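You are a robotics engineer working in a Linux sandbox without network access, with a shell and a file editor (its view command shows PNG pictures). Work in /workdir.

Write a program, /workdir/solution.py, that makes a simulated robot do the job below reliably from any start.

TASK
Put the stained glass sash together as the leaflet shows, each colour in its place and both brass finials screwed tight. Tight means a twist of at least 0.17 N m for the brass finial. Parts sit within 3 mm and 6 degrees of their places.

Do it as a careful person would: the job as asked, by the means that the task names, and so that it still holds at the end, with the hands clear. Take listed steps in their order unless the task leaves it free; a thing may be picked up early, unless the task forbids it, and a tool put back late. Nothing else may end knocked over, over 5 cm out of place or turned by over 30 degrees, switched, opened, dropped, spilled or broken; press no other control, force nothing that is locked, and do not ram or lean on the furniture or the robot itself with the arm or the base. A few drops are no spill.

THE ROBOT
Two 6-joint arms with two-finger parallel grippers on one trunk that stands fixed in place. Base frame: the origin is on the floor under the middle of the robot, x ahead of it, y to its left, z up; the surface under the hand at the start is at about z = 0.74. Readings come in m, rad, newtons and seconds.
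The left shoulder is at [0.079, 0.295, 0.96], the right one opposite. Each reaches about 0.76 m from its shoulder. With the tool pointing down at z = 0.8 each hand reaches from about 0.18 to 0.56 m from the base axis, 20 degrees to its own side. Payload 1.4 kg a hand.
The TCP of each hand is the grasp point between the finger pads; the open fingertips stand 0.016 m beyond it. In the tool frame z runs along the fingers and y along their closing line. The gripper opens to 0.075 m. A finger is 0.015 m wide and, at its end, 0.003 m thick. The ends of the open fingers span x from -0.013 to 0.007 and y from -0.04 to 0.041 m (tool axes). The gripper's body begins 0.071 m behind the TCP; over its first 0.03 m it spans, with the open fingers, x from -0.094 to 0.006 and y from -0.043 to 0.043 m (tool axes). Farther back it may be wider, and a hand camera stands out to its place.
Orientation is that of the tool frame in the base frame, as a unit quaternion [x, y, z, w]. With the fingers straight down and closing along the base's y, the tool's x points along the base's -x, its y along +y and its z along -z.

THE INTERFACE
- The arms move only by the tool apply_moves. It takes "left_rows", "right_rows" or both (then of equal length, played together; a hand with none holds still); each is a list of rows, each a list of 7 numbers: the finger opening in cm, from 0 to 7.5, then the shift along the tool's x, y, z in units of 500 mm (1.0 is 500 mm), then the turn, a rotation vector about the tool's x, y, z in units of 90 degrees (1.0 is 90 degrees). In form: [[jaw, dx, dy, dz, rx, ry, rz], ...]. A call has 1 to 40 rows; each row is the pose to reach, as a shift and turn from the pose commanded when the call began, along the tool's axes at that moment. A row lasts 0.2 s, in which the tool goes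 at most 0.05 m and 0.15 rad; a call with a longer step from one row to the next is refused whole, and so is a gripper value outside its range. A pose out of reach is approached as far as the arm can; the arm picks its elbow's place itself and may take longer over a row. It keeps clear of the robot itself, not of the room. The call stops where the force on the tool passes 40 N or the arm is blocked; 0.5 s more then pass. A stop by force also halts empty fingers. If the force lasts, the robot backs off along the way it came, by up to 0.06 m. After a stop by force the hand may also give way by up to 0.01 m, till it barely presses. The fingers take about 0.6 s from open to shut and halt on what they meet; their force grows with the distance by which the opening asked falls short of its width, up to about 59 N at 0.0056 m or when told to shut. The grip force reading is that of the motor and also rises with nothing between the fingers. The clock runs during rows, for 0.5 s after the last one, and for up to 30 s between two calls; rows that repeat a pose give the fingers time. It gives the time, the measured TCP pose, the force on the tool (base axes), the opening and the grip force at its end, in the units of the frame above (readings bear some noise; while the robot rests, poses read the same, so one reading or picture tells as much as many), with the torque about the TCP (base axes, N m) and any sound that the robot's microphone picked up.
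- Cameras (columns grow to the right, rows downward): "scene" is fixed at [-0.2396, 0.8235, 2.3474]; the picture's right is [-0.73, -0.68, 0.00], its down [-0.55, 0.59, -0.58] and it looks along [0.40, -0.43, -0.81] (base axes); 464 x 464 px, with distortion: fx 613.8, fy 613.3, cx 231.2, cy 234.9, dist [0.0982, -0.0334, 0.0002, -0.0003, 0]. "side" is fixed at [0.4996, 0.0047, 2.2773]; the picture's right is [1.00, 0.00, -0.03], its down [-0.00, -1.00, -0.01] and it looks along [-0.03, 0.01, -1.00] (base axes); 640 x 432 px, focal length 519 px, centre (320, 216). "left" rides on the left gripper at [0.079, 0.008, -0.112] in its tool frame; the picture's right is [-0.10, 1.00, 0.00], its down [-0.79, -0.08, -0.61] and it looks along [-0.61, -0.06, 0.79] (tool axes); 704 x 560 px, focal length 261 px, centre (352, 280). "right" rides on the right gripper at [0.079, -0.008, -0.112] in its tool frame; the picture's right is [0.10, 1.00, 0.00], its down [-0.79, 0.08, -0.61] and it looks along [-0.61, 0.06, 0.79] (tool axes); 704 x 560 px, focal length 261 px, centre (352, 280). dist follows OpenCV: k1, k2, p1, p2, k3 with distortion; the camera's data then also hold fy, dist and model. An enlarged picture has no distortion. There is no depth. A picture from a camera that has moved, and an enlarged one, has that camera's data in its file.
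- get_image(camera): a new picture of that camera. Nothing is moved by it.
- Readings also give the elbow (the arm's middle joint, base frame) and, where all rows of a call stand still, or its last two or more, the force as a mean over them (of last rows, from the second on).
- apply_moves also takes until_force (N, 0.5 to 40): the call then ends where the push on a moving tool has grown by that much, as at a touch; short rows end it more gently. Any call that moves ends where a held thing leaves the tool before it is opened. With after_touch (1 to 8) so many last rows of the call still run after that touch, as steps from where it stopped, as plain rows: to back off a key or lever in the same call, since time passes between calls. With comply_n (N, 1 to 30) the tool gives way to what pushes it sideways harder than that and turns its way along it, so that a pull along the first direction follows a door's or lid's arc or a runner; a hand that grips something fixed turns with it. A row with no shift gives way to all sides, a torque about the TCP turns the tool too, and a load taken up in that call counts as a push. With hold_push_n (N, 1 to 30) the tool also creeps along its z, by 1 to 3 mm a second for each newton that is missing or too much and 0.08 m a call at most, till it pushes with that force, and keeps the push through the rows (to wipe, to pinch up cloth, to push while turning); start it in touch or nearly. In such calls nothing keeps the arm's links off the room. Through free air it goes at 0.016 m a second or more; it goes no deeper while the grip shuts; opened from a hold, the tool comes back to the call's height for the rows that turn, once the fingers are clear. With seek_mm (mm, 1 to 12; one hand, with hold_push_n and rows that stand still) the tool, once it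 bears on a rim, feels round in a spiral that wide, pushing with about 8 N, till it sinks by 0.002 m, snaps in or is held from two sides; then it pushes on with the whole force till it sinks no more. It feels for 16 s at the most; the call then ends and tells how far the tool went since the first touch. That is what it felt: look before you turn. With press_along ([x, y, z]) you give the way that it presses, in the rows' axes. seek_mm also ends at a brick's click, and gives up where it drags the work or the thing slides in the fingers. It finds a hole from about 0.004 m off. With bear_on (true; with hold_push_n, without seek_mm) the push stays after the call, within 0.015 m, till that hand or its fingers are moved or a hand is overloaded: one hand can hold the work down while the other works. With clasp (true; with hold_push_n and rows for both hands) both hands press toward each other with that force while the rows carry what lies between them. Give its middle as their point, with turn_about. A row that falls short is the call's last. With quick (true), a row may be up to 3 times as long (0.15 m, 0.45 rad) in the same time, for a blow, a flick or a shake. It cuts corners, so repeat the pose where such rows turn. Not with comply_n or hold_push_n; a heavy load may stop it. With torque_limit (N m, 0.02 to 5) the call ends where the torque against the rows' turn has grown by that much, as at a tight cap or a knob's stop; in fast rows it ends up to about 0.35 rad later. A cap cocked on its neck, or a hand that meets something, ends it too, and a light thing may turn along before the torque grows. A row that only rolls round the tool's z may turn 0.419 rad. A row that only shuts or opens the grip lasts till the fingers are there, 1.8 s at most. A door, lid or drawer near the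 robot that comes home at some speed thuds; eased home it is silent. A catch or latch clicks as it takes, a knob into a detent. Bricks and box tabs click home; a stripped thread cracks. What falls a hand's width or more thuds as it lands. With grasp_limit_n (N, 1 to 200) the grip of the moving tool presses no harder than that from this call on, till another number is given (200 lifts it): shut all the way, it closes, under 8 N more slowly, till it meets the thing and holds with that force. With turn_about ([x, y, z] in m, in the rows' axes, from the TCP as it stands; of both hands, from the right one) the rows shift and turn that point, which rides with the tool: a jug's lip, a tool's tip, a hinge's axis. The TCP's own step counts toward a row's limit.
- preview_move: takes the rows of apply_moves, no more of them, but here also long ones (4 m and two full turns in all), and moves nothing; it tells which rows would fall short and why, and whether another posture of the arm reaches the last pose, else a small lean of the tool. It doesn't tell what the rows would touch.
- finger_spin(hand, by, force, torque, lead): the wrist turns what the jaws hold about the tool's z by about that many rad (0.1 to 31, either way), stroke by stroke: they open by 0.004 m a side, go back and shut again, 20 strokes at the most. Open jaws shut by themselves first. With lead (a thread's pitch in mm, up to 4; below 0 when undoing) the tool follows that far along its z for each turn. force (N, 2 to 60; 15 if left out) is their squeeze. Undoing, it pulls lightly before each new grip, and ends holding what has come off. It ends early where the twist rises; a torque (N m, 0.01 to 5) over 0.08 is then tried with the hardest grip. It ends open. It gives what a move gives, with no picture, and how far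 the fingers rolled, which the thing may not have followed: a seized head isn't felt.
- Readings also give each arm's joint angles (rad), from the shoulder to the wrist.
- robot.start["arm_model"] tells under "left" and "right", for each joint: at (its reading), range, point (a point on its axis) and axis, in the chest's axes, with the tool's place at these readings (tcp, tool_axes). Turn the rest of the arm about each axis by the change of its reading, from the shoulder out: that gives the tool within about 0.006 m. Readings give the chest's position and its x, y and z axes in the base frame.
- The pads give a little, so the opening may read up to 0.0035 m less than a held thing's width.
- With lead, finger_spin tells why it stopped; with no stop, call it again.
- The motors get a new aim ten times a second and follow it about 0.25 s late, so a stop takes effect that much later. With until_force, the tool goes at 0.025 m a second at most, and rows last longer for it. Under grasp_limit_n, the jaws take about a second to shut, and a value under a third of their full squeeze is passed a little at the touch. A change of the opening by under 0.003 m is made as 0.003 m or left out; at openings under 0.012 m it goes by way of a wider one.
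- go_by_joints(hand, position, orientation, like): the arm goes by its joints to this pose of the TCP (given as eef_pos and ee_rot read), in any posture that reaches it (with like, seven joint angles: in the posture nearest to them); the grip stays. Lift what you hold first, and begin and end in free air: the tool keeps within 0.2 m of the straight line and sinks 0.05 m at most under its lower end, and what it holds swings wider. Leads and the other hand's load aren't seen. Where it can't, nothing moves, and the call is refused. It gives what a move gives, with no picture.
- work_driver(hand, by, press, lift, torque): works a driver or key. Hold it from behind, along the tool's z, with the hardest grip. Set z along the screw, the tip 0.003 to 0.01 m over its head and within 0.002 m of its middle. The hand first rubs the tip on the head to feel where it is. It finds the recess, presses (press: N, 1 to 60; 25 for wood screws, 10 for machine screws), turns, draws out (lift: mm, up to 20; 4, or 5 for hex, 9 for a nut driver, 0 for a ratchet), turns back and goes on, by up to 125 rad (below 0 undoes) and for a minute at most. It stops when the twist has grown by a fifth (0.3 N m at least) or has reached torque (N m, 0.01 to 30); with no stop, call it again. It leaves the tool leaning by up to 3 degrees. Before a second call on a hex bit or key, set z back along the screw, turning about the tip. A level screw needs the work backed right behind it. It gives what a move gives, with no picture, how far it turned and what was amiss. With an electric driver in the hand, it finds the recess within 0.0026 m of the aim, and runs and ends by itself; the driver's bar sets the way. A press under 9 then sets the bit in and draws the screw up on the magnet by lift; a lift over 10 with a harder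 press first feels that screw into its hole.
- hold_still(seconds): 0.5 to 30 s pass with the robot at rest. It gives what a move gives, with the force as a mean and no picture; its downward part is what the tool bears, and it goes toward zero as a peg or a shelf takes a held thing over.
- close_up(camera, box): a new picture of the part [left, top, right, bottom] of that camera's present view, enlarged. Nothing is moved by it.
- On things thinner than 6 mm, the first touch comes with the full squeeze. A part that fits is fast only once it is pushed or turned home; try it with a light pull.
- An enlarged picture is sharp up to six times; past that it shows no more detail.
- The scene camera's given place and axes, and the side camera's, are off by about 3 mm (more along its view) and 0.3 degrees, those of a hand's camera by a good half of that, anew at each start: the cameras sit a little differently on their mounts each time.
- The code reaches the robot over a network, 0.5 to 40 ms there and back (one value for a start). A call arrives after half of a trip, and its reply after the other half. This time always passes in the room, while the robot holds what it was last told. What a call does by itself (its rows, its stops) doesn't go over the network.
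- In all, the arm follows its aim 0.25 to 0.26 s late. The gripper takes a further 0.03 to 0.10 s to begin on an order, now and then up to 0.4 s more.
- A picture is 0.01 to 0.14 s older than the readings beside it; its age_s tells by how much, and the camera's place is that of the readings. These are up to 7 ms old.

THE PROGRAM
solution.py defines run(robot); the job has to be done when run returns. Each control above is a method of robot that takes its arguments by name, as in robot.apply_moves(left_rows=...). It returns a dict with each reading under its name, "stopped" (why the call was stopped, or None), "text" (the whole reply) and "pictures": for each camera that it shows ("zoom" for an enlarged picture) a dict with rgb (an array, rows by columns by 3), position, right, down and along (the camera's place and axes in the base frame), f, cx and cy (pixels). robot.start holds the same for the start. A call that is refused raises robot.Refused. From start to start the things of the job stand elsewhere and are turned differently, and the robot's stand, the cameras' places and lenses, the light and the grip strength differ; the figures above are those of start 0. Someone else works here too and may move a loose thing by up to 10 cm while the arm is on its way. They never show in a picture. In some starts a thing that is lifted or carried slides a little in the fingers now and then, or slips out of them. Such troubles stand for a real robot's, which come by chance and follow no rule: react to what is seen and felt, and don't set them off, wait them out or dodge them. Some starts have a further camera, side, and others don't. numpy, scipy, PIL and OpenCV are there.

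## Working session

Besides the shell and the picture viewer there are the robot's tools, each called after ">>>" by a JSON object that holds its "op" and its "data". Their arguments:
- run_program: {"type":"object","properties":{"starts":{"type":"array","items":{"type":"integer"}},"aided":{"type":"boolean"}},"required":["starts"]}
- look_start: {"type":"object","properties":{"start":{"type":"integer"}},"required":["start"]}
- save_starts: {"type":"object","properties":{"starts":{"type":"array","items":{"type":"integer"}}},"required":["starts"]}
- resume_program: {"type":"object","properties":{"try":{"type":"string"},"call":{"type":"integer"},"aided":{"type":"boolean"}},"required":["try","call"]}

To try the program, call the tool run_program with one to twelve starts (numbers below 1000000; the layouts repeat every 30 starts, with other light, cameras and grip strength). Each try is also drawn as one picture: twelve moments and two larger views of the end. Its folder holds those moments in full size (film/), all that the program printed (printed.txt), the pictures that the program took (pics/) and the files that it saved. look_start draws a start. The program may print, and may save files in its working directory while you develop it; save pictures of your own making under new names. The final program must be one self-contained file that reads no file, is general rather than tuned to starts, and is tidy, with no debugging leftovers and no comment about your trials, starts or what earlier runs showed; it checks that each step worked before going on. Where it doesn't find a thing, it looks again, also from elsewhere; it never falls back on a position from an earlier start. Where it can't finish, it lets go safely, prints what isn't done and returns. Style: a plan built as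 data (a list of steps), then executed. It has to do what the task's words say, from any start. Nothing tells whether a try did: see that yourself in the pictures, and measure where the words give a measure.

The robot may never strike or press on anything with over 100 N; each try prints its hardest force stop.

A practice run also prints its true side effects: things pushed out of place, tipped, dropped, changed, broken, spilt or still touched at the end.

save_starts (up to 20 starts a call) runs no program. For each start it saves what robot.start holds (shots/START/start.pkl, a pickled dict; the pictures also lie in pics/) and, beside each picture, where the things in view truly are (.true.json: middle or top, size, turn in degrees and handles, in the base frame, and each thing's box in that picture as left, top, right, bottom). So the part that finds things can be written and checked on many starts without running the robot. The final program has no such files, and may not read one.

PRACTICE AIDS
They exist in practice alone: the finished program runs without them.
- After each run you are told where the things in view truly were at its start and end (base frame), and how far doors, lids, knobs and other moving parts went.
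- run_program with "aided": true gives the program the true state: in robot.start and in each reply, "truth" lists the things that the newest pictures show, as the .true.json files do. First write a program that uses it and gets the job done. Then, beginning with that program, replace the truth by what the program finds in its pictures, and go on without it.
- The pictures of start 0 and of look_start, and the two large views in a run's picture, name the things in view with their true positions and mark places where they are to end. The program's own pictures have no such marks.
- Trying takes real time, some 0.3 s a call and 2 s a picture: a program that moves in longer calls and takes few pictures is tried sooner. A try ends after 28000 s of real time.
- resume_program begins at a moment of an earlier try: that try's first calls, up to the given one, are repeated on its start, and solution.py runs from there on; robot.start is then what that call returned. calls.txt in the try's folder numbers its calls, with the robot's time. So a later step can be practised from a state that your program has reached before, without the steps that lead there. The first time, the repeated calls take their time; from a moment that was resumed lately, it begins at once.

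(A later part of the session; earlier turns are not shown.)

View /tmp/m.png

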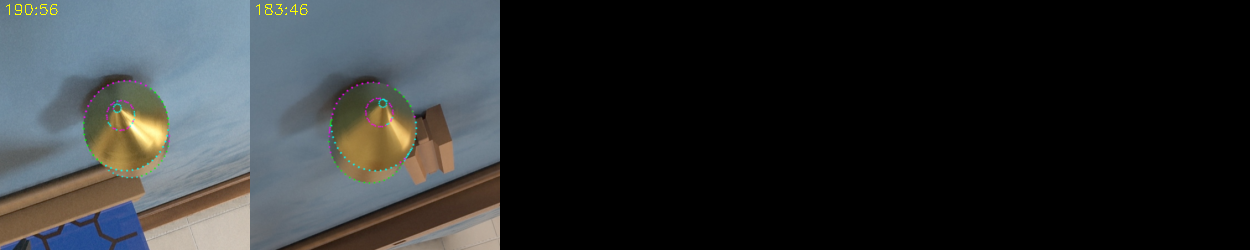

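```bash
cd /workdir && export OMP_NUM_THREADS=1 && (python scratch/st.py r 15:30 > /tmp/o2 2>&1 &) ; cat src/i_plan.py
```

```text
# ---------------------------------------------------------------------------------------------------------------------
# The steps of the leaflet. A part's seat lies at x along the frame and z above the table. The other numbers are heights
# over the seat: at 'entry' the part first meets the frame, at 'inside' it can't catch on anything any more, and from
# 'fall' on it may be let go, where the wedge-shaped fingers can't follow it down between the uprights. All in mm.
# A finial's seat is the start of its thread.

Step = namedtuple("Step", "kind x z entry inside fall")
RAIL_SURFACE, THREAD = STILE_TOP + 20, 5.8
STEPS = [
    *[Step("upright", x, 9, 17, 9, 0) for x in (-MORTISE_X, MORTISE_X)],
    *[Step(colour + " pane", x, 26, 137, 129, 48) for colour, x in (("blue", BAY_X), ("red", 0), ("blue", -BAY_X))],
    *[Step("cross bar", x, 86.7, 76.3, 68, 30) for x in (-BAY_X, 0, BAY_X)],
    *[Step(colour + " pane", x, 97.4, 65.6, 58, 0) for colour, x in (("yellow", BAY_X), ("green", 0), ("yellow", -BAY_X))],
    Step("head rail", 0, STILE_TOP, 32, 3.5, 0),
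    *[Step("finial", x, RAIL_SURFACE + THREAD, 6.2, 2.7, 0) for x in (-STUD_X, STUD_X)],
]
SHELVING = Step("any part", 0, 0, 16, 7, 0)


def seat_of(step, height=0.0):
    return shift([step.x * MM, 0, step.z * MM + height])


def twists_of(kind):
    """The turns about the upright axis that leave a part as it is."""
    return turn(Z, np.arange(0, 360, 15 if kind == "finial" else 180) * DEG)


# ---------------------------------------------------------------------------------------------------------------------
# Planning, on tables of poses: which hand takes a part and how, and what has to be moved first to bring it in reach.

Carry = namedtuple("Carry", "body arm grasp goal cost holder", defaults=[None])
Placed = namedtuple("Placed", "shape name")
LEAST_GAPS = np.array([2.5, 2.5, 1, -0.5]) * MM
LEVEL_LOADS, FIXTURES = ("frame", "rack"), ("rack", "block", "leaflet")
ON_ITS_SIDE = shift(38 * MM * Z) @ turn(Z, [0, 0, np.pi, np.pi]) @ turn(Y, 2 * [np.pi / 2, -np.pi / 2]) @ shift(-32 * MM * Z)
SHELVES = {"upright": "block", **{name + " pane": "rack" for name in GLASS}}


def on_its_side(part, T):
    return SHELVES.get(part.kind) == "rack" and abs(T[2, 0]) > 0.9


def ways_to_raise(part, T):
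    """The grasps for a fallen part and its stances in a slot. A pane can be pinched off the table only by its long edges,
    and so comes to stand on a short one; from there it can be turned by a corner."""
    if part.kind == "upright":
        return GRASPS["lying upright"], twists_of(part.kind)
    return (GRASPS["pane's corner"], twists_of(part.kind)) if on_its_side(part, T) else (GRASPS["lying pane"], ON_ITS_SIDE)


def slides(body, grasp):
    """Whether a load is slid over the table, as the grasp couldn't hold it level."""
    return body.kind in LEVEL_LOADS and grasp.widths < 0.025


def arrives(move, site):
    return np.allclose(move.goal[:3, 3], site[:3, 3])


def ways_to_lay(kind, T):
    """The rests in which a part may be set down, the better first. A cross bar on its side can be turned far enough to fall flat."""
    rest = rest_of(kind, T)
    if kind == "finial" and rest[2, 2] < -0.1:
        return [FINIAL_LYING, rest]
    if kind == "cross bar" and abs(rest[2, 2]) < 0.5:
        return [turn(X, 15 * DEG * rest[2, 1]), rest]
    return [rest]


def lift_of(body):
    return 0.024 if isinstance(body.carrier, Body) else 0.008


def riders(standing, body):
    """A body and what it carries, as far as the plan hasn't taken that off."""
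    return [b for b, T in standing.items() if b is body or isinstance(b, Body) and b.rides_on(body)
            and np.allclose(inverse(standing[body]) @ T, inverse(body.pose()) @ b.pose(), atol=0.01)]


def moved(standing, body, T):
    """The poses after a body has been put at T, along with what it carries."""
    return {**standing, **{b: T @ inverse(standing[body]) @ standing[b] for b in riders(standing, body)}}


def without(standing, *bodies):
    gone = [b for body in bodies for b in riders(standing, body)]
    return {b: T for b, T in standing.items() if b not in gone}


def swept(body, start, goal):
    """The room that a body needs to slide from one pose to another."""
    return {Placed(body.shape, (body, k)): T for k, T in enumerate(between(start, goal, 5))}


def elbow_room(body, T):
    """The room that a hand needs round a small part."""
    return {Placed(SHAPES["rack"], (body, k)): shift([*T[:2, 3], TABLE_Z]) @ turn(Z, k * np.pi / 2) for k in (0, 1)}


def is_near(body, standing, others, distance):
    return gaps(apply(standing[body], body.shape.skin)[None], 0, others)[0] < distance


def built_before(step):
    """The frame and the parts that are in it when a step begins, in the frame's axes."""
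    return {Placed(SHAPES["frame"], None): np.eye(4), **{Placed(SHAPES[s.kind], s): seat_of(s) for s in STEPS[:STEPS.index(step)]}}


def lowest_heights(step, grasps, opening):
    """For each grasp (in the seat's axes), how near to the seat the hand can bring the part; infinite if not near enough."""
    heights = np.r_[np.arange(0, step.fall + 1, 2), np.linspace(step.fall + 8, step.entry + 20, 3)] * MM
    built, hand = built_before(step), hand_balls(opening)
    free = np.ones(len(grasps), bool)
    lowest = np.full(len(grasps), np.inf)
    for height in heights[::-1]:
        free[free] = gaps(apply(seat_of(step, height) @ grasps[free], hand[:, :3]), hand[:, 3], built) > 1.5 * MM
        lowest[free & (height <= step.fall * MM)] = height
    return lowest


def stroke_angles(arm, seat):
    """The longest clockwise run of angles, 200 degrees at the most, at which a hand can hold a finial on its stud."""
    angles = np.arange(360, -360, -5) * DEG
    q = arm.solve(seat @ shift([[-THREAD * MM * Z], [0.03 * Z]]) @ turn(Z, angles) @ FINIAL_GRASP)
    able = np.flatnonzero(np.isfinite(posture_costs(q)).all(axis=0))
    run = max(np.split(able, np.flatnonzero(np.diff(able) > 1) + 1), key=len)
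    spare = max(0, len(run) - 41) // 2
    return angles[run[spare:len(run) - spare]]


class Planner:
    """Its variety is raised after a failure, so that other ways get their turn; its least gap is lowered where it finds no way."""

    def __init__(self, scene, frame):
        self.scene, self.frame, self.falls, self.seats, self.site = scene, frame, {}, {}, np.eye(4)
        self.random, self.variety, self.least_gap = np.random.default_rng(0), 0.0, LEAST_GAPS[0]

    def reach_costs(self, arm, T, grasps, standing, lift, costs, enough):
        """Adds to each grasp's cost that of taking or leaving a body at T, and of lifting it from there. The cheapest grasps are
        checked till enough of them are found free; the cost of all others is infinite."""
        tools, checked = T @ grasps.poses, np.full(len(costs), np.inf)
        able = np.flatnonzero(np.isfinite(costs) & (tools[:, 2, 2] < -0.3))
        out = way_out(tools[able])
        q = arm.solve(shift(np.array([0 * out, 0.02 * out, 0.045 * out, 0 * out + lift * Z])) @ tools[able])
        costs = costs[able] + posture_costs(q).max(axis=0)
        order = np.argsort(costs)[:np.isfinite(costs).sum()]
        for k in np.split(order, range(enough, len(order), 30)):
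            for postures in (q[:1], q[1:]):
                if len(k):
                    openings = np.tile(grasps.openings[able[k]], len(postures))
                    gap = hand_gaps(arm, postures[:, k].reshape(-1, 6), openings, standing, 2 * MM).reshape(-1, len(k)).min(axis=0)
                    costs[k] += 150 * np.maximum(0, 6 * MM - gap)
                    k = k[gap > self.least_gap]
            checked[able[k]] = costs[k]
            if np.isfinite(checked).sum() >= enough:
                break
        return checked

    def taking_costs(self, arm, body, grasps, standing, costs, enough):
        costs = costs + self.random.uniform(0, self.variety, len(costs))
        return self.reach_costs(arm, standing[body], grasps, standing, lift_of(body), costs, enough)

    def seat_costs(self, arm, step, site):
        """The cost of each twist and grasp of the part for setting it into the frame at that site."""
        grasps = GRASPS[step.kind]
        poses, square = twists_of(step.kind)[:, None] @ grasps.poses, ~grasps.rough
        if step not in self.falls:
            self.falls[step] = np.full(poses.shape[:2], np.inf)
            falls = lowest_heights(step, poses[:, square].reshape(-1, 4, 4), grasps.widths[square].max() + 4 * MM)
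            self.falls[step][:, square] = falls.reshape(len(poses), -1)
        if not np.array_equal(site, self.site):
            self.site, self.seats = site, {}
        if (arm, step) not in self.seats:
            liking = {"head rail": 15 * np.abs(grasps.points[:, 0]), "upright": 8 * grasps.points[:, 2], "finial": grasps.poses[:, 2, 2] + 1}
            costs = grasps.costs + liking.get(step.kind, 0) + 80 * self.falls[step]
            able = np.isfinite(costs)
            heights = np.array([self.falls[step][able], np.full(able.sum(), (step.entry + 22) * MM)])
            q = arm.solve(site @ shift(heights[..., None] * Z) @ seat_of(step) @ poses[able], margin=1.3)
            costs[able] += posture_costs(q).max(axis=0) + 0.1 * np.nan_to_num(np.abs(q[0, :, 4] - np.pi / 2))
            self.seats[arm, step] = costs
        return self.seats[arm, step]

    def fitting(self, step, part, standing):
        """The best way to take a part and set it into the frame, or None."""
        site, grasps, twists, ways = standing[self.frame], GRASPS[part.kind], twists_of(part.kind), []
        for arm in self.scene.arms:
            costs = self.seat_costs(arm, step, site)
            least = costs.min(axis=0)
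            costs = costs + self.taking_costs(arm, part, grasps, standing, least, 4) - np.where(np.isfinite(least), least, 0)
            twist, k = np.unravel_index(np.argsort(costs, axis=None)[:min(16, np.isfinite(costs).sum())], costs.shape)
            if len(k):
                q = arm.solve(site @ seat_of(step, step.entry * MM) @ twists[twist] @ grasps.poses[k], margin=0)
                free = hand_gaps(arm, q, grasps.widths[k], without(standing, part)) > 0
                ways += [Carry(part, arm, chosen(grasps, j), seat_of(step) @ twists[i], costs[i, j], self.frame)
                         for i, j in zip(twist[free], k[free])]
        return min(ways, key=lambda way: way.cost, default=None)

    def level_path(self, arm, body, grasp, standing, goal):
        """Poses along which a heavy body can be carried level to the goal, or None."""
        start, others = standing[body], without(standing, body)
        load, step, share = load_points(self.scene, body), as_twist(inverse(start) @ goal), np.linspace(0, 1, 25)
        leads = (1, 2, 0.5) if abs(step[5]) > 0.3 else (1,)
        for height, lead in itertools.product((0.001,) if slides(body, grasp) else (0.008, 0.045, 0.07, 0.1), leads):
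            poses = shift(height * Z) @ start @ shift(np.outer(share, step[:3])) @ turn(Z, share ** lead * step[5])
            q = arm.solve(poses @ grasp.poses)
            if np.isnan(q).any() or np.abs(np.diff(q, axis=0)).max() > 0.5:
                continue
            room = np.minimum(gaps(apply(poses, load), 0, others), hand_gaps(arm, q, grasp.widths, others, 0.02))
            if np.all(room > np.minimum(0.012, np.minimum(room[0] + 0.03 * share, room[-1] + 0.03 * share[::-1]) - 3 * MM)):
                return poses
        return None

    def carrying(self, body, standing, goals, worth=lambda goal: 0, grasps=None, enough=1):
        """The best way to carry a body to one of the first few goals that will do; worth(goal) is the cost of leaving it there."""
        grasps, takes, found = grasps or GRASPS[body.kind], [], []
        for arm in self.scene.arms:
            costs = self.taking_costs(arm, body, grasps, standing, grasps.costs, 40)
            able = np.flatnonzero(np.isfinite(costs))
            if len(able) and len(goals):
                q = arm.solve(goals[:, None] @ grasps.poses[able[::1 + len(able) * len(goals) // 8000]])
                takes.append((arm, costs, np.isfinite(posture_costs(q)).any(axis=1)))
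        for k in np.flatnonzero(np.any([reach for _, _, reach in takes] or [[False]], axis=0))[:50]:
            after, ways = moved(standing, body, goals[k]), []
            for arm, costs, reach in takes:
                total = self.reach_costs(arm, goals[k], grasps, after, 0.02, costs, 6) if reach[k] else []
                ways += [Carry(body, arm, chosen(grasps, j), goals[k], total[j]) for j in np.flatnonzero(np.isfinite(total))]
            further = worth(goals[k]) if ways else np.inf
            for way in sorted(ways, key=lambda way: way.cost)[:8] if np.isfinite(further) else []:
                if body.kind not in LEVEL_LOADS or self.level_path(way.arm, body, way.grasp, standing, way.goal) is not None:
                    found.append(way._replace(cost=way.cost + further))
                    break
            if len(found) >= enough:
                break
        return min(found, key=lambda way: way.cost, default=None)

    def free_places(self, body, rest, worlds):
        """Poses on the table that keep clear of everything in each of these worlds; the handier ones first."""
        spots = grid(np.arange(0.24, 0.62, 0.02), np.arange(-0.56, 0.57, 0.02), [TABLE_Z])
        goals = (shift(spots) @ turn(Z, self.random.uniform(0, 2 * np.pi, (4, len(spots))))).reshape(-1, 4, 4) @ rest
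        points = apply(goals, body.shape.skin[::1 + len(body.shape.skin) // 30])
        goals[:, 2, 3] += TABLE_Z - points[..., 2].min(axis=1)
        points[..., 2] = TABLE_Z + 4 * MM
        room = np.min([gaps(points, 0.02, without(world, body)) + 0.02 for world in worlds], axis=0)
        reach = np.min([np.abs(np.linalg.norm(goals[:, :2, 3] - arm_base(hand)[:2], axis=1) - 0.37) for hand in SIDE], axis=0)
        costs = 4 * reach - 20 * room + np.abs(goals[:, 1, 3]) + self.random.uniform(0, 0.4, len(goals))
        usable = np.flatnonzero((room > 0.022) & (self.scene.inside_table(points).min(axis=1) > 0.03))
        return goals[usable[np.argsort(costs[usable])]]

    def errand(self, step, part, now, later, reserved):
        """A move, to be made now, that brings a part nearer to being fitted when the table looks as it will later."""
        def fitted_from(goal):
            way = self.fitting(step, part, {**later, part: goal})
            return way.cost if way else np.inf

        def taken_from(goal):
            return min(self.taking_costs(arm, part, grasps, {**now, part: goal}, square_costs, 2).min() for arm in fitters)

        grasps = GRASPS[part.kind]
        square_costs = np.where(grasps.rough, np.inf, grasps.costs)
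        fitters = [arm for arm in self.scene.arms if np.isfinite(self.seat_costs(arm, step, later[self.frame])).any()]
        for worlds, worth in (([now, {**later, **reserved}], fitted_from), ([now], taken_from)):
            for rest in ways_to_lay(part.kind, now[part]):
                goals = self.free_places(part, rest, worlds)
                near = [np.linalg.norm(goals[:, :2, 3] - arm_base(arm.hand)[:2], axis=1) < 0.53 for arm in fitters]
                move = self.carrying(part, now, goals[np.any(near, axis=0)], lambda goal: worth(at_rest(part.kind, goal)), enough=3)
                if move:
                    return move
        return None

    def shelving(self, step, part, standing):
        """The best way to stand a fallen part in a free slot from which it can be fitted, or first turned; or None."""
        (grasps, stances), ways = ways_to_raise(part, standing[part]), []
        slots = [(holder, slot) for holder in self.scene.all(SHELVES[part.kind]) for _, slot in CONTENTS[holder.kind]
                 if gaps(apply(standing[holder] @ slot, [[0, 0, 0.03]])[None], 0, without(standing, part))[0] > 0]
        for arm in self.scene.arms:
            costs = self.taking_costs(arm, part, grasps, standing, grasps.costs, 60)
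            for (holder, slot), stance in itertools.product(slots, stances) if np.isfinite(costs).any() else []:
                after = {**standing, part: standing[holder] @ slot @ stance}
                total = self.reach_costs(arm, after[part], grasps, after, 0.04, costs, 1)
                if np.isfinite(total).any():
                    ways.append((Carry(part, arm, chosen(grasps, total.argmin()), slot @ stance, total.min(), holder), after))
        return next((way for way, after in sorted(ways, key=lambda pair: pair[0].cost)
                     if self.fitting(step, part, after) or on_its_side(part, after[part]) and self.shelving(step, part, after)), None)

    def raising(self, step, part, now):
        """A move for a pane or an upright that has fallen: it is stood in a slot, or first laid where that can be done."""
        def shelved_from(goal):
            way = self.shelving(step, part, {**now, part: goal})
            return way.cost if way else np.inf

        goals = self.free_places(part, rest_of(part.kind, now[part]), [now])
        return self.shelving(step, part, now) or self.carrying(part, now, goals, shelved_from, ways_to_raise(part, goals[0])[0])

    def station(self, rack, jobs, standing):
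        """The nearest place for a rack from which its panes can be fitted with ease, or else the first few of them."""
        nearer, aside, yaw = grid(np.arange(0, 0.22, 0.01), np.arange(-0.09, 0.091, 0.015), (-0.25, 0, 0.25)).T
        order = np.argsort(np.hypot(nearer, 1.3 * aside) + 0.1 * np.abs(yaw))
        goals = (shift(np.column_stack([-nearer, aside, 0 * yaw])) @ standing[rack] @ turn(Z, yaw))[order]
        points, start, others = apply(goals, rack.shape.skin[::4]), apply(standing[rack], rack.shape.skin[::4]), without(standing, rack)
        on_the_way = np.min([gaps(start + share * (points - start), 0, others) for share in (0.25, 0.5, 0.75)], axis=0)
        goals = goals[(gaps(points, 0, others) > 0.015) & (on_the_way > 0.012) & (self.scene.inside_table(points).min(axis=1) > 0.02)]
        easy = []
        for step, pane in jobs:
            able = {arm: np.isfinite(self.seat_costs(arm, step, standing[self.frame])).any(axis=0) for arm in self.scene.arms}
            easy.append(np.any([(posture_costs(arm.solve(goals[:, None] @ pane.relative() @ GRASPS[pane.kind].poses[k][::1 + k.sum() // 20]))
                                 < 0.1).any(axis=1) for arm, k in able.items()], axis=0))
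        for count in range(len(jobs), 0, -1):
            for goal in goals[np.all(easy[:count], axis=0)][:60:2]:
                if all(self.fitting(step, pane, moved(standing, rack, goal)) for step, pane in jobs[:count]):
                    return goal
        return None

    def sliding(self, rack, standing, goals):
        """A way to slide a rack to one of the goals; where its cleats are out of reach, to draw it nearer by the top of a pane."""
        hooks, T = GRASPS["hooked pane"], standing[rack]
        hooks = chosen(hooks, gaps(apply(T, hooks.points)[:, None], 0, standing) < 0)
        nearer = T @ shift(np.outer((0.07, 0.055, 0.04), -np.sign(T[0, 1]) * Y))
        nearer = nearer[gaps(apply(nearer, rack.shape.skin), 0, without(standing, rack)) > 0.01]
        far = goals[0, 0, 3] < T[0, 3] - 0.04
        return self.carrying(rack, standing, goals) or far and self.carrying(rack, standing, nearer, grasps=hooks)

    def jobs(self, steps, standing):
        """Gives each step its part: of a kind, the farther left a part stands, the farther left its seat."""
        parts = {}
        for kind in {step.kind for step in steps}:
            loose = sorted((body for body in self.scene.all(kind) if body.carrier is not self.frame), key=lambda b: standing[b][1, 3])
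            parts.update(zip(sorted((step for step in steps if step.kind == kind), key=lambda step: step.x), loose))
        return [(step, parts[step]) for step in steps]

    def heavy_move(self, body, goal, now):
        """A way to bring a rack or the frame to its goal, or part of the way where no one grasp will do."""
        def clear(goals):
            return goals[gaps(apply(goals, body.shape.skin), 0, without(now, body)) > 8 * MM]

        if not len(clear(goal[None])):
            return None
        if body is not self.frame:
            return self.sliding(body, now, goal[None])
        goals = goal @ twists_of("frame")[:1 + (len(riders(now, body)) == 1)]
        way = min(map(as_twist, inverse(now[body]) @ goals), key=lambda twist: abs(twist[5]))
        stages = now[body] @ [as_pose(way * np.repeat(shares, 3)) for shares in grid((0.7, 0.5, 0.3), (0.5, 0, 1))]
        return self.carrying(body, now, goals, enough=2) or np.linalg.norm(way[:3]) > 0.15 and self.carrying(body, now, clear(stages))

    def empty_blocks(self, standing):
        return [block for block in self.scene.all("block") if len(riders(standing, block)) == 1]

    def targets(self, site, jobs, now):
        """Where the frame and the racks have to go, as far as they aren't there, and the room to be kept free for that."""
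        targets, reserved, bare = {}, {}, without(now, *[part for _, part in jobs if not part.carrier])
        if not np.allclose(site, now[self.frame]):
            targets[self.frame] = reserved[Placed(self.frame.shape, (self.frame, None))] = site
            way = self.heavy_move(self.frame, site, bare)
            if way and (slides(self.frame, way.grasp) or not arrives(way, site)):
                reserved.update(swept(self.frame, now[self.frame], way.goal))
        bare = moved(bare, self.frame, site)
        for rack in self.scene.all("rack"):
            panes = [(step, pane) for step, pane in jobs if pane.carrier is rack and not on_its_side(pane, now[pane])]
            if all(self.fitting(step, pane, without(bare, *self.scene.all("block"))) for step, pane in panes):
                continue
            goal = self.station(rack, panes, bare)
            if self.empty_blocks(now) and (goal is None or not self.heavy_move(rack, goal, bare)):
                goal = self.station(rack, panes, without(bare, *self.empty_blocks(now)))
            if goal is not None:
                targets[rack] = goal
                reserved.update(swept(rack, now[rack], goal))
        return targets, reserved

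    def next_move(self, site, jobs, now, targets, reserved, given_up):
        """The light things are moved first, while the middle of the table is free. One that can't be is given up
        till its neighbours have made room."""
        later = now
        for body, goal in targets.items():
            later = moved(later, body, goal)
        for block in self.empty_blocks(now):
            if is_near(block, now, reserved, 0.012):
                return self.carrying(block, now, self.free_places(block, np.eye(4), [now, {**later, **reserved}]))
        for step, part in jobs:
            loose = part not in given_up and (not part.carrier or on_its_side(part, now[part]))
            if loose and (is_near(part, now, reserved, 0.014) or not self.fitting(step, part, later)):
                move = self.raising(step, part, now) if part.kind in SHELVES else self.errand(step, part, now, later, reserved)
                if not move:
                    given_up.add(part)
                    reserved.update(elbow_room(part, now[part]))
                return move or self.next_move(site, jobs, now, targets, reserved, given_up)
            later = {**later, part: site @ seat_of(step)}
        return next(filter(None, (self.heavy_move(body, goal, now) for body, goal in reversed(targets.items()))), None)

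    def preparation(self, site, jobs, now):
        """The moves that make room and bring the parts in reach and the frame to the site, and the table after them."""
        (targets, reserved), moves, given_up = self.targets(site, jobs, now), [], set()
        while len(moves) < 16 and (move := self.next_move(site, jobs, now, targets, reserved, given_up)):
            moves.append(move)
            goal = now[move.holder] @ move.goal if move.holder else at_rest(move.body.kind, move.goal)
            now = moved(now, move.body, site if arrives(move, site) and move.body is self.frame else goal)
            if move.body is self.frame and not arrives(move, site):
                targets, reserved = self.targets(site, jobs, now)
            elif move.body.kind != "rack" or not move.grasp.rough:
                targets.pop(move.body, None)
                reserved = {key: T for key, T in reserved.items() if key.name[0] is not move.body}
            given_up = {part for _, part in jobs if sum(other.body is part for other in moves) > 2}
        return moves, now

    def rehearse(self, site, jobs, now):
        """The moves to be made now for a site, and how many steps stay in doubt even if more is moved when their turn comes."""
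        (moves, now), doubtful = self.preparation(site, jobs, now), 0
        if not np.allclose(site, now[self.frame]):
            return moves, len(jobs)
        for number, (step, part) in enumerate(jobs):
            if not self.fitting(step, part, now):
                now = self.preparation(site, jobs[number:], now)[1] if number else now
                doubtful += 0.01 if self.fitting(step, part, now) else 1
            now = {**now, part: site @ seat_of(step)}
        return moves, doubtful

    def sites(self, standing):
        """Places for the frame, the most promising first."""
        x, y, yaw = grid(np.arange(0.33, 0.455, 0.01), np.arange(-0.1, 0.101, 0.0125), np.arange(70, 111, 10) * DEG).T
        sites = shift(np.column_stack([x, y, 0 * x + TABLE_Z])) @ turn(Z, yaw)
        points = apply(sites, self.frame.shape.skin[self.frame.shape.skin[:, 2] < 0.01][::2])
        costs = 12 * np.abs(x - 0.37) + 6 * np.abs(y) + 1.5 * np.abs(yaw - np.pi / 2)
        costs[self.scene.inside_table(points).min(axis=1) < 0.02] = np.inf
        for body, T in without(standing, self.frame).items():
            if body.carrier is None:
                room = gaps(points, 0.02, {body: T}) + 0.02
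                costs += np.where(room < 0.012, np.inf, 30 * (0.05 - room)) if body.kind in FIXTURES else 0.4 * (room < 0.012) + 0.3 * (room < 0.035)
        tried = np.zeros((0, 3))
        for k in np.argsort(costs)[:np.isfinite(costs).sum()]:
            if np.all(np.linalg.norm((tried - [x[k], y[k], yaw[k]]) * [1, 1, 0.12], axis=1) > 0.024):
                tried = np.vstack([tried, [x[k], y[k], yaw[k]]])
                yield sites[k]

    def serves(self, site, steps):
        """Whether the seats of these steps are in reach with the frame at that site, and the finials can be turned there."""
        arms = self.scene.arms
        return (all(any(len(stroke_angles(arm, site @ seat_of(step))) > 15 for arm in arms) for step in STEPS[-2:])
                and all(any(np.isfinite(self.seat_costs(arm, step, site)).any() for arm in arms) for step in steps))

    def best_preparation(self, steps, earlier_site):
        """A site for the frame, and the moves that make things ready for these steps there. The frame stays if it can."""
        now, plans, errors = self.scene.poses(), [], shift([[0, 0, 0], [0.005, 0.005, 0], [0.005, -0.005, 0]])
        sites = itertools.chain((site for site in (now[self.frame], earlier_site) if self.serves(site, steps)),
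                                (site for site in self.sites(now) if all(self.serves(T, steps) for T in errors @ site)))
        for site in itertools.islice(sites, 8):
            moves, doubtful = self.rehearse(site, self.jobs(steps, now), now)
            plans.append((doubtful, site, moves))
            if doubtful < 1:
                break
        if not plans:
            raise Trouble("there is no room for the frame")
        return min(plans, key=lambda plan: plan[0])[1:]
```

```bash
cd /workdir && cat src/d_arm.py src/g_grasps.py; cat /tmp/o1 /tmp/o2
```

```text
# ---------------------------------------------------------------------------------------------------------------------
# An arm. Its true pose differs from the readings by the joints' offsets, sag and play, by a twist of the whole that the joints
# take up, and by a twist of the tool; the filter learns them all. Its joints trail their aim by their friction, which each
# move allows for.

FRICTION = np.array([3.5, 11, 8, 6.5, 7.5, 7]) / 1000
MOST_LAG = np.array([16, 30, 22, 20, 18, 17]) / 1000
SMALLEST_STEP = np.array([0.4, 4, 3, 3, 4, 4]) / 1000
PLAY = np.array([2.9, 0, 0, 0, 0.9, 0.8]) / 1000
SAG = np.array([0, 0.6, 0.9, 10, 22, 10]) / 1000
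USUAL_ERRORS = np.r_[[0, 0.008, 0, 0, 0, 0], SAG, PLAY, [0, 0, 0.8 * MM, 0, -1 * DEG, 0], np.zeros(6)]
ARM_DOUBT = np.r_[[0.01, 0.008, 0.01, 0.04, 0.03, 0.04], SAG * [0, 0.5, 0.6, 0.2, 0.2, 0.4], PLAY * 0.3, doubt(1, [0.15, 0.45, 0.1]), doubt(2.5, 0.3)]
DRIFT_DOUBT = doubt(1.2, 0.3)
ERROR_PACE = 0.012
JOINT_MARGIN = np.array([0.05, 0.05, 0.25, 0.03, 0.3, 0.05])
STIFFNESS = np.array([80, 80, 80, 40, 12, 12])
OPEN = 0.075


class Stopped(Trouble):
    """A move ended before its time."""


def strides(hand, path):
    """The length of each step of a path of joint angles, with a turn of 3 rad counting as a metre."""
    tools = chain(hand, path)[:, 6]
    steps = inverse(tools[:-1]) @ tools[1:]
    turns = np.maximum(Rotation.from_matrix(steps[:, :3, :3]).magnitude(), np.abs(np.diff(path, axis=0)).max(axis=1))
    return np.maximum(np.linalg.norm(steps[:, :3, 3], axis=1), turns / 3) + 1e-9


def error_twists(hand, q, slack, masses):
    """The twist that each of an arm's errors gives its tool."""
    links = chain(hand, q)
    joints = joint_twists(hand, links)
    return np.hstack([joints, joints * gravity_load(hand, links, masses), -joints * slack, np.eye(6), adjoint(links[6])])


def error_coupling(hand):
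    """Pointing down in the middle of its range, a hand is where it reads: the arm as a whole is shifted by what its errors add there."""
    middle = np.array([0.4, 0.3 * SIDE[hand], 0.9])
    shifts = (adjoint(shift(-middle)) @ error_twists(hand, joints_for(hand, shift(middle) @ turn(Y, np.pi)), 0, ARM_MASSES))[:3]
    coupling, others = np.eye(len(ARM_DOUBT)), np.r_[:18, 21:24]
    coupling[18:21, others] = -shifts[:, others]
    return coupling


class Arm:
    def __init__(self, robot, filter_, hand):
        self.robot, self.filter, self.hand, self.other, self.remembered, self.burden = robot, filter_, hand, None, {}, []
        self.places, self.drift, self.coupling = filter_.extend(ARM_DOUBT), filter_.extend(DRIFT_DOUBT), error_coupling(hand)
        self.q, self.slack = np.delete(robot.start[hand + "_joint angles"], 2), np.zeros(6)
        self.read(robot.start)
        self.aim, self.jaw, self.lags, self.astray = self.q, OPEN, np.array([-FRICTION, FRICTION]), True
        self.camera = Camera(filter_, hand, self, robot.start["pictures"][hand], doubt(1.3, 0.2))

    def __str__(self):
        return self.hand + " hand"

    def read(self, reply):
        """Takes the joint angles from a reply, refined by the tool's position, which is given more finely."""
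        q = np.delete(reply[self.hand + "_joint angles"], 2)
        links = chain(self.hand, q)
        J = (adjoint(shift(-links[6, :3, 3])) @ joint_twists(self.hand, links))[:3]
        q += J.T @ np.linalg.solve(J @ J.T + 0.02 * np.eye(3), reply[self.hand + "_eef_pos"] - links[6, :3, 3])
        keep = np.exp(-np.linalg.norm(q - self.q) / 0.4)
        self.filter.fade(self.drift, keep, (1 - keep ** 2) * np.diag(DRIFT_DOUBT ** 2))
        self.slack = np.clip(self.slack + (q - self.q) / np.maximum(PLAY, 1e-6), -1, 1)
        self.q, self.width, self.reply = q, reply[self.hand + "_grip_width"], reply

    def call(self, control, **arguments):
        """Calls a control of the robot and reads both arms, as the idle one creeps, too."""
        try:
            reply = getattr(self.robot, control)(**arguments)
        except self.robot.Refused as refusal:
            raise Trouble(f"a move of the {self} was refused: {refusal}") from refusal
        self.read(reply)
        self.other.read(reply)
        return reply

    def errors(self):
        """The joints' offsets, sag and play, and the twists of the whole arm and of the tool."""
        *errors, tool = np.split(self.coupling @ (USUAL_ERRORS + self.filter.mean[self.places]), 5)
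        return *errors, tool + self.filter.mean[self.drift]

    def deflection(self, q):
        """What has to be added to read joint angles. It grows steeply as the elbow gets straight."""
        (offset, sag, play, whole, _), links = self.errors(), chain(self.hand, q)
        taken_up = np.linalg.solve(joint_twists(self.hand, links), np.broadcast_to(whole, q.shape)[..., None])[..., 0]
        return offset + sag * gravity_load(self.hand, links, ARM_MASSES + self.burden) - play * self.slack + taken_up

    def links(self, q):
        links = chain(self.hand, q + self.deflection(q))
        links[..., 6, :, :] = links[..., 6, :, :] @ as_pose(self.errors()[-1])
        return links

    def present(self):
        """The true poses of the links as the arm stands."""
        key = self.q.tobytes() + self.filter.mean[self.places.start:self.drift.stop].tobytes()
        if key not in self.remembered:
            self.remembered = {key: self.links(self.q)}
        return self.remembered[key]

    def pose(self):
        return self.present()[6]

    def jacobian(self):
        """It is taken at the read angles, so that a second look from the same place seems to tell nothing new."""
        J, twists = np.zeros((6, len(self.filter.mean))), error_twists(self.hand, self.q, self.slack, ARM_MASSES + self.burden)
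        J[:, self.places], J[:, self.drift] = twists @ self.coupling, twists[:, -6:]
        return J

    def mistrust(self):
        """Allows that the arm's errors are somewhat other than learnt so far."""
        self.filter.fade(self.places, 1, np.diag(np.square(0.25 * ARM_DOUBT)))
        self.filter.fade(self.drift, 1, np.diag(np.square(3 * DRIFT_DOUBT)))

    def solve(self, T, margin=1.0):
        """The read joint angles at which the tool truly is at T; NaN where the arm can't get there."""
        (offset, _, _, whole, tool), wanted = self.errors(), T.reshape(-1, 4, 4)
        q, aims, rest = np.full((len(wanted), 6), np.nan), wanted, np.arange(len(wanted))
        for _ in range(5):
            guess = joints_for(self.hand, inverse(as_pose(whole)) @ aims @ inverse(as_pose(tool))) - offset
            near = np.all((guess > JOINT_LOW - 0.03) & (guess < JOINT_HIGH + 0.03), axis=1)
            rest, guess, reached = rest[near], guess[near], self.links(guess[near])[:, 6]
            done = np.linalg.norm((reached - wanted[rest]) * [0.1, 0.1, 0.1, 1], axis=(1, 2)) < 0.3 * MM
            q[rest[done]] = guess[done]
            rest, aims = rest[~done], (wanted[rest] @ inverse(reached) @ aims[near])[~done]
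            if not len(rest):
                break
        inside = np.all((q > JOINT_LOW + margin * JOINT_MARGIN) & (q < JOINT_HIGH - margin * JOINT_MARGIN), axis=1)
        return np.where(inside[:, None], q, np.nan).reshape(T.shape[:-2] + (6,))

    def balls(self, q=None, which=COARSE):
        """The balls that make up the arm as it stands, or in another posture."""
        hand, links = hand_balls(self.width)[which], self.present() if q is None else self.links(q)
        return np.vstack([np.column_stack([apply(links[6], hand[:, :3]), hand[:, 3]]), np.column_stack(arm_balls(links))])

    def send(self, aims, **options):
        """Moves the aim through these joint angles, a row for each."""
        starts = np.vstack([self.aim, aims[:-1]])
        counts = np.ceil(strides(self.hand, np.vstack([self.aim, aims])) / (0.14 if options.get("quick") else 0.047)).astype(int)
        aims = np.vstack([np.linspace(start, aim, count + 1)[1:] for start, aim, count in zip(starts, aims, counts)])
        for part in np.array_split(aims, (len(aims) + 39) // 40):
            steps = inverse(chain(self.hand, self.aim)[6]) @ chain(self.hand, part)[:, 6]
            rows = [[100 * self.jaw, *(as_twist(step) / np.repeat([0.5, np.pi / 2], 3)).tolist()] for step in steps]
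            self.call("apply_moves", **{self.hand + "_rows": rows}, **options)
            self.aim = part[-1]
            if self.reply["stopped"] or "out of reach" in self.reply["text"]:
                self.aim, self.astray = self.q, True
                raise Stopped(f"the {self} was stopped: {self.reply['stopped'] or 'out of reach'}")

    def resume(self):
        """After a stop the aim isn't known exactly; a move by the joints, in free air, sets it anew."""
        T = chain(self.hand, self.q)[6]
        aim = self.q
        with contextlib.suppress(Trouble):
            self.call("go_by_joints", hand=self.hand, position=T[:3, 3].tolist(), like=np.insert(self.q, 2, 0).tolist(),
                      orientation=Rotation.from_matrix(T[:3, :3]).as_quat().tolist())
            self.aim, self.astray = aim, False

    def follow(self, path, pace, learn=True, **options):
        """Goes along a path of joint angles from where the arm is, by about pace a row at the most. It goes slower where
        the deflection changes much, as that follows only slowly."""
        path = np.vstack([self.q, path])
        changes = np.abs(np.diff(self.deflection(path), axis=0)).max(axis=1)
        effort = np.r_[0, np.cumsum(np.maximum(strides(self.hand, path) / pace, changes / ERROR_PACE))]
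        count = int(np.ceil(effort[-1])) + 2 * (effort[-1] > 2)
        speeds = np.minimum(1, np.minimum(np.arange(count) + 1, count - np.arange(count)) / 2.5)
        stations = np.column_stack([np.interp(np.cumsum(speeds) / speeds.sum() * effort[-1], effort, joint) for joint in path.T])
        droop = gravity_load(self.hand, chain(self.hand, stations), self.burden) / STIFFNESS
        start, lag, aims = self.q, self.aim - self.q + droop[0], stations - droop
        for aim, step in zip(aims, np.diff(stations, axis=0, prepend=[start])):
            lag = np.clip(lag + 8 * step, *self.lags)
            aim += lag
        self.send(np.clip(aims, JOINT_LOW + 0.005, JOINT_HIGH - 0.005), **options)
        if learn:
            way = stations[-1] - stations[max(0, count - 4)] if count > 3 else stations[-1] - start
            asked = np.array([way < -SMALLEST_STEP, way > SMALLEST_STEP])
            lags = self.lags + asked * 0.4 * np.clip(self.aim - self.q + droop[-1] - self.lags, -FRICTION, FRICTION)
            lags = np.clip(lags, -MOST_LAG, MOST_LAG)
            self.lags = lags.mean(axis=0) + np.outer([-1, 1], np.maximum((lags[1] - lags[0]) / 2, 0.5 * FRICTION))

    def trace(self, tools, pace, learn=True, **options):
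        """Goes through poses of the tool."""
        path = self.solve(tools, margin=0.2)
        if np.isnan(path[-1]).any():
            raise Trouble(f"the {self} can't reach that far")
        self.follow(path[~np.isnan(path).any(axis=1)], pace, learn, **options)

    def glide(self, T, pace=0.012, learn=True):
        """Goes in a straight line."""
        self.trace(between(self.pose(), T, 12), pace, learn)

    def steer(self, T, point=(0, 0, 0), yaw_weight=0.04, pace=0.004, learn=True):
        """Takes a short step to T. Joints that would have too little to do stay; the others keep the point over its place."""
        here, there = apply(self.pose(), [point])[0], apply(T, [point])[0]
        weights = np.array([1, 1, 0.15, 0.04, 0.04, yaw_weight])
        error = weights * np.r_[there - here, as_twist(T @ inverse(self.pose()))[3:]]
        twists = np.array([as_twist(moved) / 1e-4 for moved in self.links(self.q + 1e-4 * np.eye(6))[:, 6] @ inverse(self.pose())])
        J = weights[:, None] * (adjoint(shift(-here)) @ twists.T)
        free = np.ones(6, bool)
        for _ in range(3):
            step = np.linalg.solve((J * free).T @ (J * free) + 1e-5 * np.eye(6), (J * free).T @ error)
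            free &= (np.abs(step) > SMALLEST_STEP) & (self.q + step > JOINT_LOW + FRICTION) & (self.q + step < JOINT_HIGH - FRICTION)
        if free.any():
            self.follow([self.q + free * (step + PLAY * (np.sign(step) - self.slack))], pace, learn)

    def press(self, force, point):
        """Pushes with a force at a point of the tool, for a moment, and lets the tool go where it is pushed."""
        at = apply(self.pose(), [point])[0]
        torques = (adjoint(shift(-at)) @ joint_twists(self.hand, self.present()))[:3].T @ force
        rest = self.q - gravity_load(self.hand, self.present(), self.burden) / STIFFNESS + self.lags.mean(axis=0)
        self.send(rest + np.outer([0.5, 1, 1], torques / STIFFNESS))

    def miss(self, T, point=(0, 0, 0)):
        """The way that a point of the tool still has to go."""
        return apply(T, [point])[0] - apply(self.pose(), [point])[0]

    def grip(self, opening, force=200):
        self.jaw = min(opening, OPEN)
        self.send(self.aim[None], grasp_limit_n=force)


# ---------------------------------------------------------------------------------------------------------------------
# Grasps: poses of the tool in a part's axes. A rough grasp isn't square to the part; it serves only to fetch it nearer.

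Grasps = namedtuple("Grasps", "poses points widths openings costs rough")
FINGERTIP, PADS = np.array([1.5, 0, 16]) * MM, np.zeros(3)
MASSES = {"frame": 0.38, "rail": 0.11, "upright": 0.04, "finial": 0.07, "bar": 0.01, "pane": 0.05, "block": 0.11}


def grasp_family(width, points, tilts, yaws=(0, 180), leans=(0,), best_tilt=0, by=FINGERTIP, cost=0.0, rough_opening=None,
                 axes=np.eye(4)):
    """Grasps that bring the tool's point 'by' to one of the points (mm); a tilt turns the fingers away from the camera."""
    angles = grid(yaws, tilts, leans)
    point, (yaw, tilt, lean) = np.repeat(points, len(angles), axis=0), np.tile(angles.T, len(points))
    poses = shift(point * MM) @ turn(Z, yaw * DEG) @ turn(X, lean * DEG) @ turn(Y, np.pi - tilt * DEG) @ shift(-by)
    each = np.ones(len(poses))
    return Grasps(inverse(axes) @ poses, apply(inverse(axes), point * MM), width * MM * each, min((rough_opening or width + 16) * MM, OPEN) * each,
                  cost + ((tilt - best_tilt) / 45) ** 2 + (lean / 12) ** 2, each * bool(rough_opening) > 0)


def joined(*families):
    return Grasps(*map(np.concatenate, zip(*families)))


def chosen(grasps, which):
    return Grasps(*(field[which] for field in grasps))


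def askew(angle):
    return angle, -angle, 180 + angle, 180 - angle


def make_grasps():
    stiles, shaft, tilts = grid((-134.5, 134.5), [0], (70, 105, 140)), grid([0], [0], (75, 95, 115, 135)), np.arange(-30, 51, 5)
    slots, lying = (-RACK_PITCH, 0, RACK_PITCH), dict(by=FINGERTIP / 2, axes=FINIAL_LYING)
    upright, lying_upright = (joined(grasp_family(24, shaft, angles, best_tilt=best, by=by),
                                     grasp_family(20, shaft, angles, (90, 270), best_tilt=best, by=by, cost=0.1))
                              for angles, best, by in ((np.arange(-55, 56, 10), 25, PADS), (np.arange(60, 131, 10), 80, 0.75 * FINGERTIP)))
    by_the_ends = [grasp_family(65.7, [[0, -8, 7], [0, -8.5, 10]], (-50, -36, 36, 44, 50, 52, 54, 55, 68), (90, 270), cost=5, rough_opening=75,
                                axes=turn(Z, yaw)) for yaw in (0, np.pi)]
    pane = grasp_family(4, grid(np.arange(-24, 25, 3), [0], [54]), np.arange(-15, 41, 5), best_tilt=10)
    by_the_edges = [grasp_family(64, grid((-28, 0, 28), [0], [0.8 + 6.5 * abs(np.sin(tilt * DEG))]), [tilt], axes=RESTS["red pane"][0])
                    for tilt in tilts]
    return {
        "upright": upright, "lying upright": lying_upright,
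        "cross bar": joined(grasp_family(20, grid(np.arange(-18, 19, 6), [0], [7.5]), tilts, best_tilt=10),
                            grasp_family(20, [[0, 0, 7.5]], tilts[2::2], leans=(-17, -9, 9, 17), cost=1, rough_opening=33),
                            grasp_family(20, [[0, 0, 7.5]], tilts[6::2], askew(20), (-9, 0, 9), cost=2, rough_opening=46),
                            grasp_family(20, [[0, 0, 7]], tilts[6::2], askew(40), cost=4, rough_opening=66),
                            grasp_family(20, grid((-26, 26), [0], [9]), (-35, -25, 35, 45, 50, 53), cost=2, rough_opening=36),
                            grasp_family(14, [[0, 0, 8]], tilts, rough_opening=30, axes=RESTS["cross bar"][1]), *by_the_ends),
        "block": grasp_family(60, grid([0], (-30, 0, 30), [10]), np.arange(-20, 41, 10), (90, 270)),
        "head rail": grasp_family(30, grid(np.arange(-90, 91, 15), [0], [6]), np.arange(-20, 41, 10)),
        "finial": joined(grasp_family(24, [[0, 0, 4]], [0], np.arange(0, 360, 30)),
                         grasp_family(24, [[0, 0, 9]], (-20, 20, 30, 40), np.arange(0, 360, 30), by=FINGERTIP / 2),
                         grasp_family(24, [[0, 0, 15]], tilts, **lying),
                         grasp_family(24, [[0, 0, 17]], tilts[::2], leans=(-22, -11, 11, 22), rough_opening=36, **lying),
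                         grasp_family(24, [[0, 0, 15]], tilts, askew(15), cost=1, rough_opening=44, **lying),
                         grasp_family(24, [[0, 0, 16]], tilts[6::2], askew(20), (-12, 12), cost=1, rough_opening=44, **lying),
                         grasp_family(24, [[0, 0, 15]], tilts, askew(30), cost=2, rough_opening=46, **lying),
                         grasp_family(32, [[8.5, 0, 15]], tilts, (90, 270), cost=3, rough_opening=52, **lying)),
        "frame": joined(grasp_family(40, grid(np.arange(-30, 31, 15), [0], [13]), np.arange(-10, 31, 10)),
                        grasp_family(27, stiles, np.arange(-10, 71, 10), (90, 270), best_tilt=30, by=PADS, cost=0.5),
                        grasp_family(24, stiles, np.arange(0, 71, 10), best_tilt=30, by=PADS, cost=3)),
        "rack": grasp_family(19.8, grid((-20, 0, 20), slots, [11]), np.arange(-20, 31, 10), leans=(-8, -4, 0, 4, 8)),
        "hooked pane": grasp_family(16, grid([0], slots, [56]), (0, 10), leans=(-30, -22, -14, 14, 22, 30), rough_opening=34),
        "pane's corner": grasp_family(4, grid((-22, 22), [0], [48]), (-60, -52, -45, -38, -30, 30, 38, 45, 52, 60)),
        "lying pane": joined(*by_the_edges), **{name + " pane": pane for name in GLASS}}


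GRASPS = make_grasps()
FINIAL_GRASP = GRASPS["finial"].poses[0]


def posture_costs(q):
    """Grows near the ends of the joints; infinite for postures out of reach."""
    tight = np.maximum(0, [0.75 - q[..., 2], 4 * (q[..., 3] - 1.42), np.abs(q[..., 5]) - 1.75])
    return np.nan_to_num(2 * tight.sum(axis=0), nan=np.inf, posinf=np.inf)
```

```bash
cd /workdir && sleep 560; cat /tmp/o1 /tmp/o2 | cut -c1-200
```

```text
r 0 OK 546 49s []
r 1 OK 553 60s ['the finial stands a little elsewhere']
r 2 OK 542 61s ['the finial stands a little elsewhere']
r 3 OK 517 50s []
r 4 OK 536 56s ['the finial stands a little elsewhere']
r 5 OK 526 66s []
r 6 OK 548 64s []
r 7 OK 500 45s []
r 8 OK 507 52s []
r 9 OK 542 50s ['the finial stands a little elsewhere']
r 15 OK 569 55s []
r 16 OK 528 73s ['the finial stands a little elsewhere']
r 17 OK 516 71s []
r 18 OK 529 47s []
r 19 OK 527 61s []
r 20 OK 615 55s ['the finial stands a little elsewhere']
r 21 OK 535 59s []
r 22 OK 531 54s []
r 23 OK 522 54s ['the finial stands a little elsewhere', 'the finial stands a little elsewhere']
```

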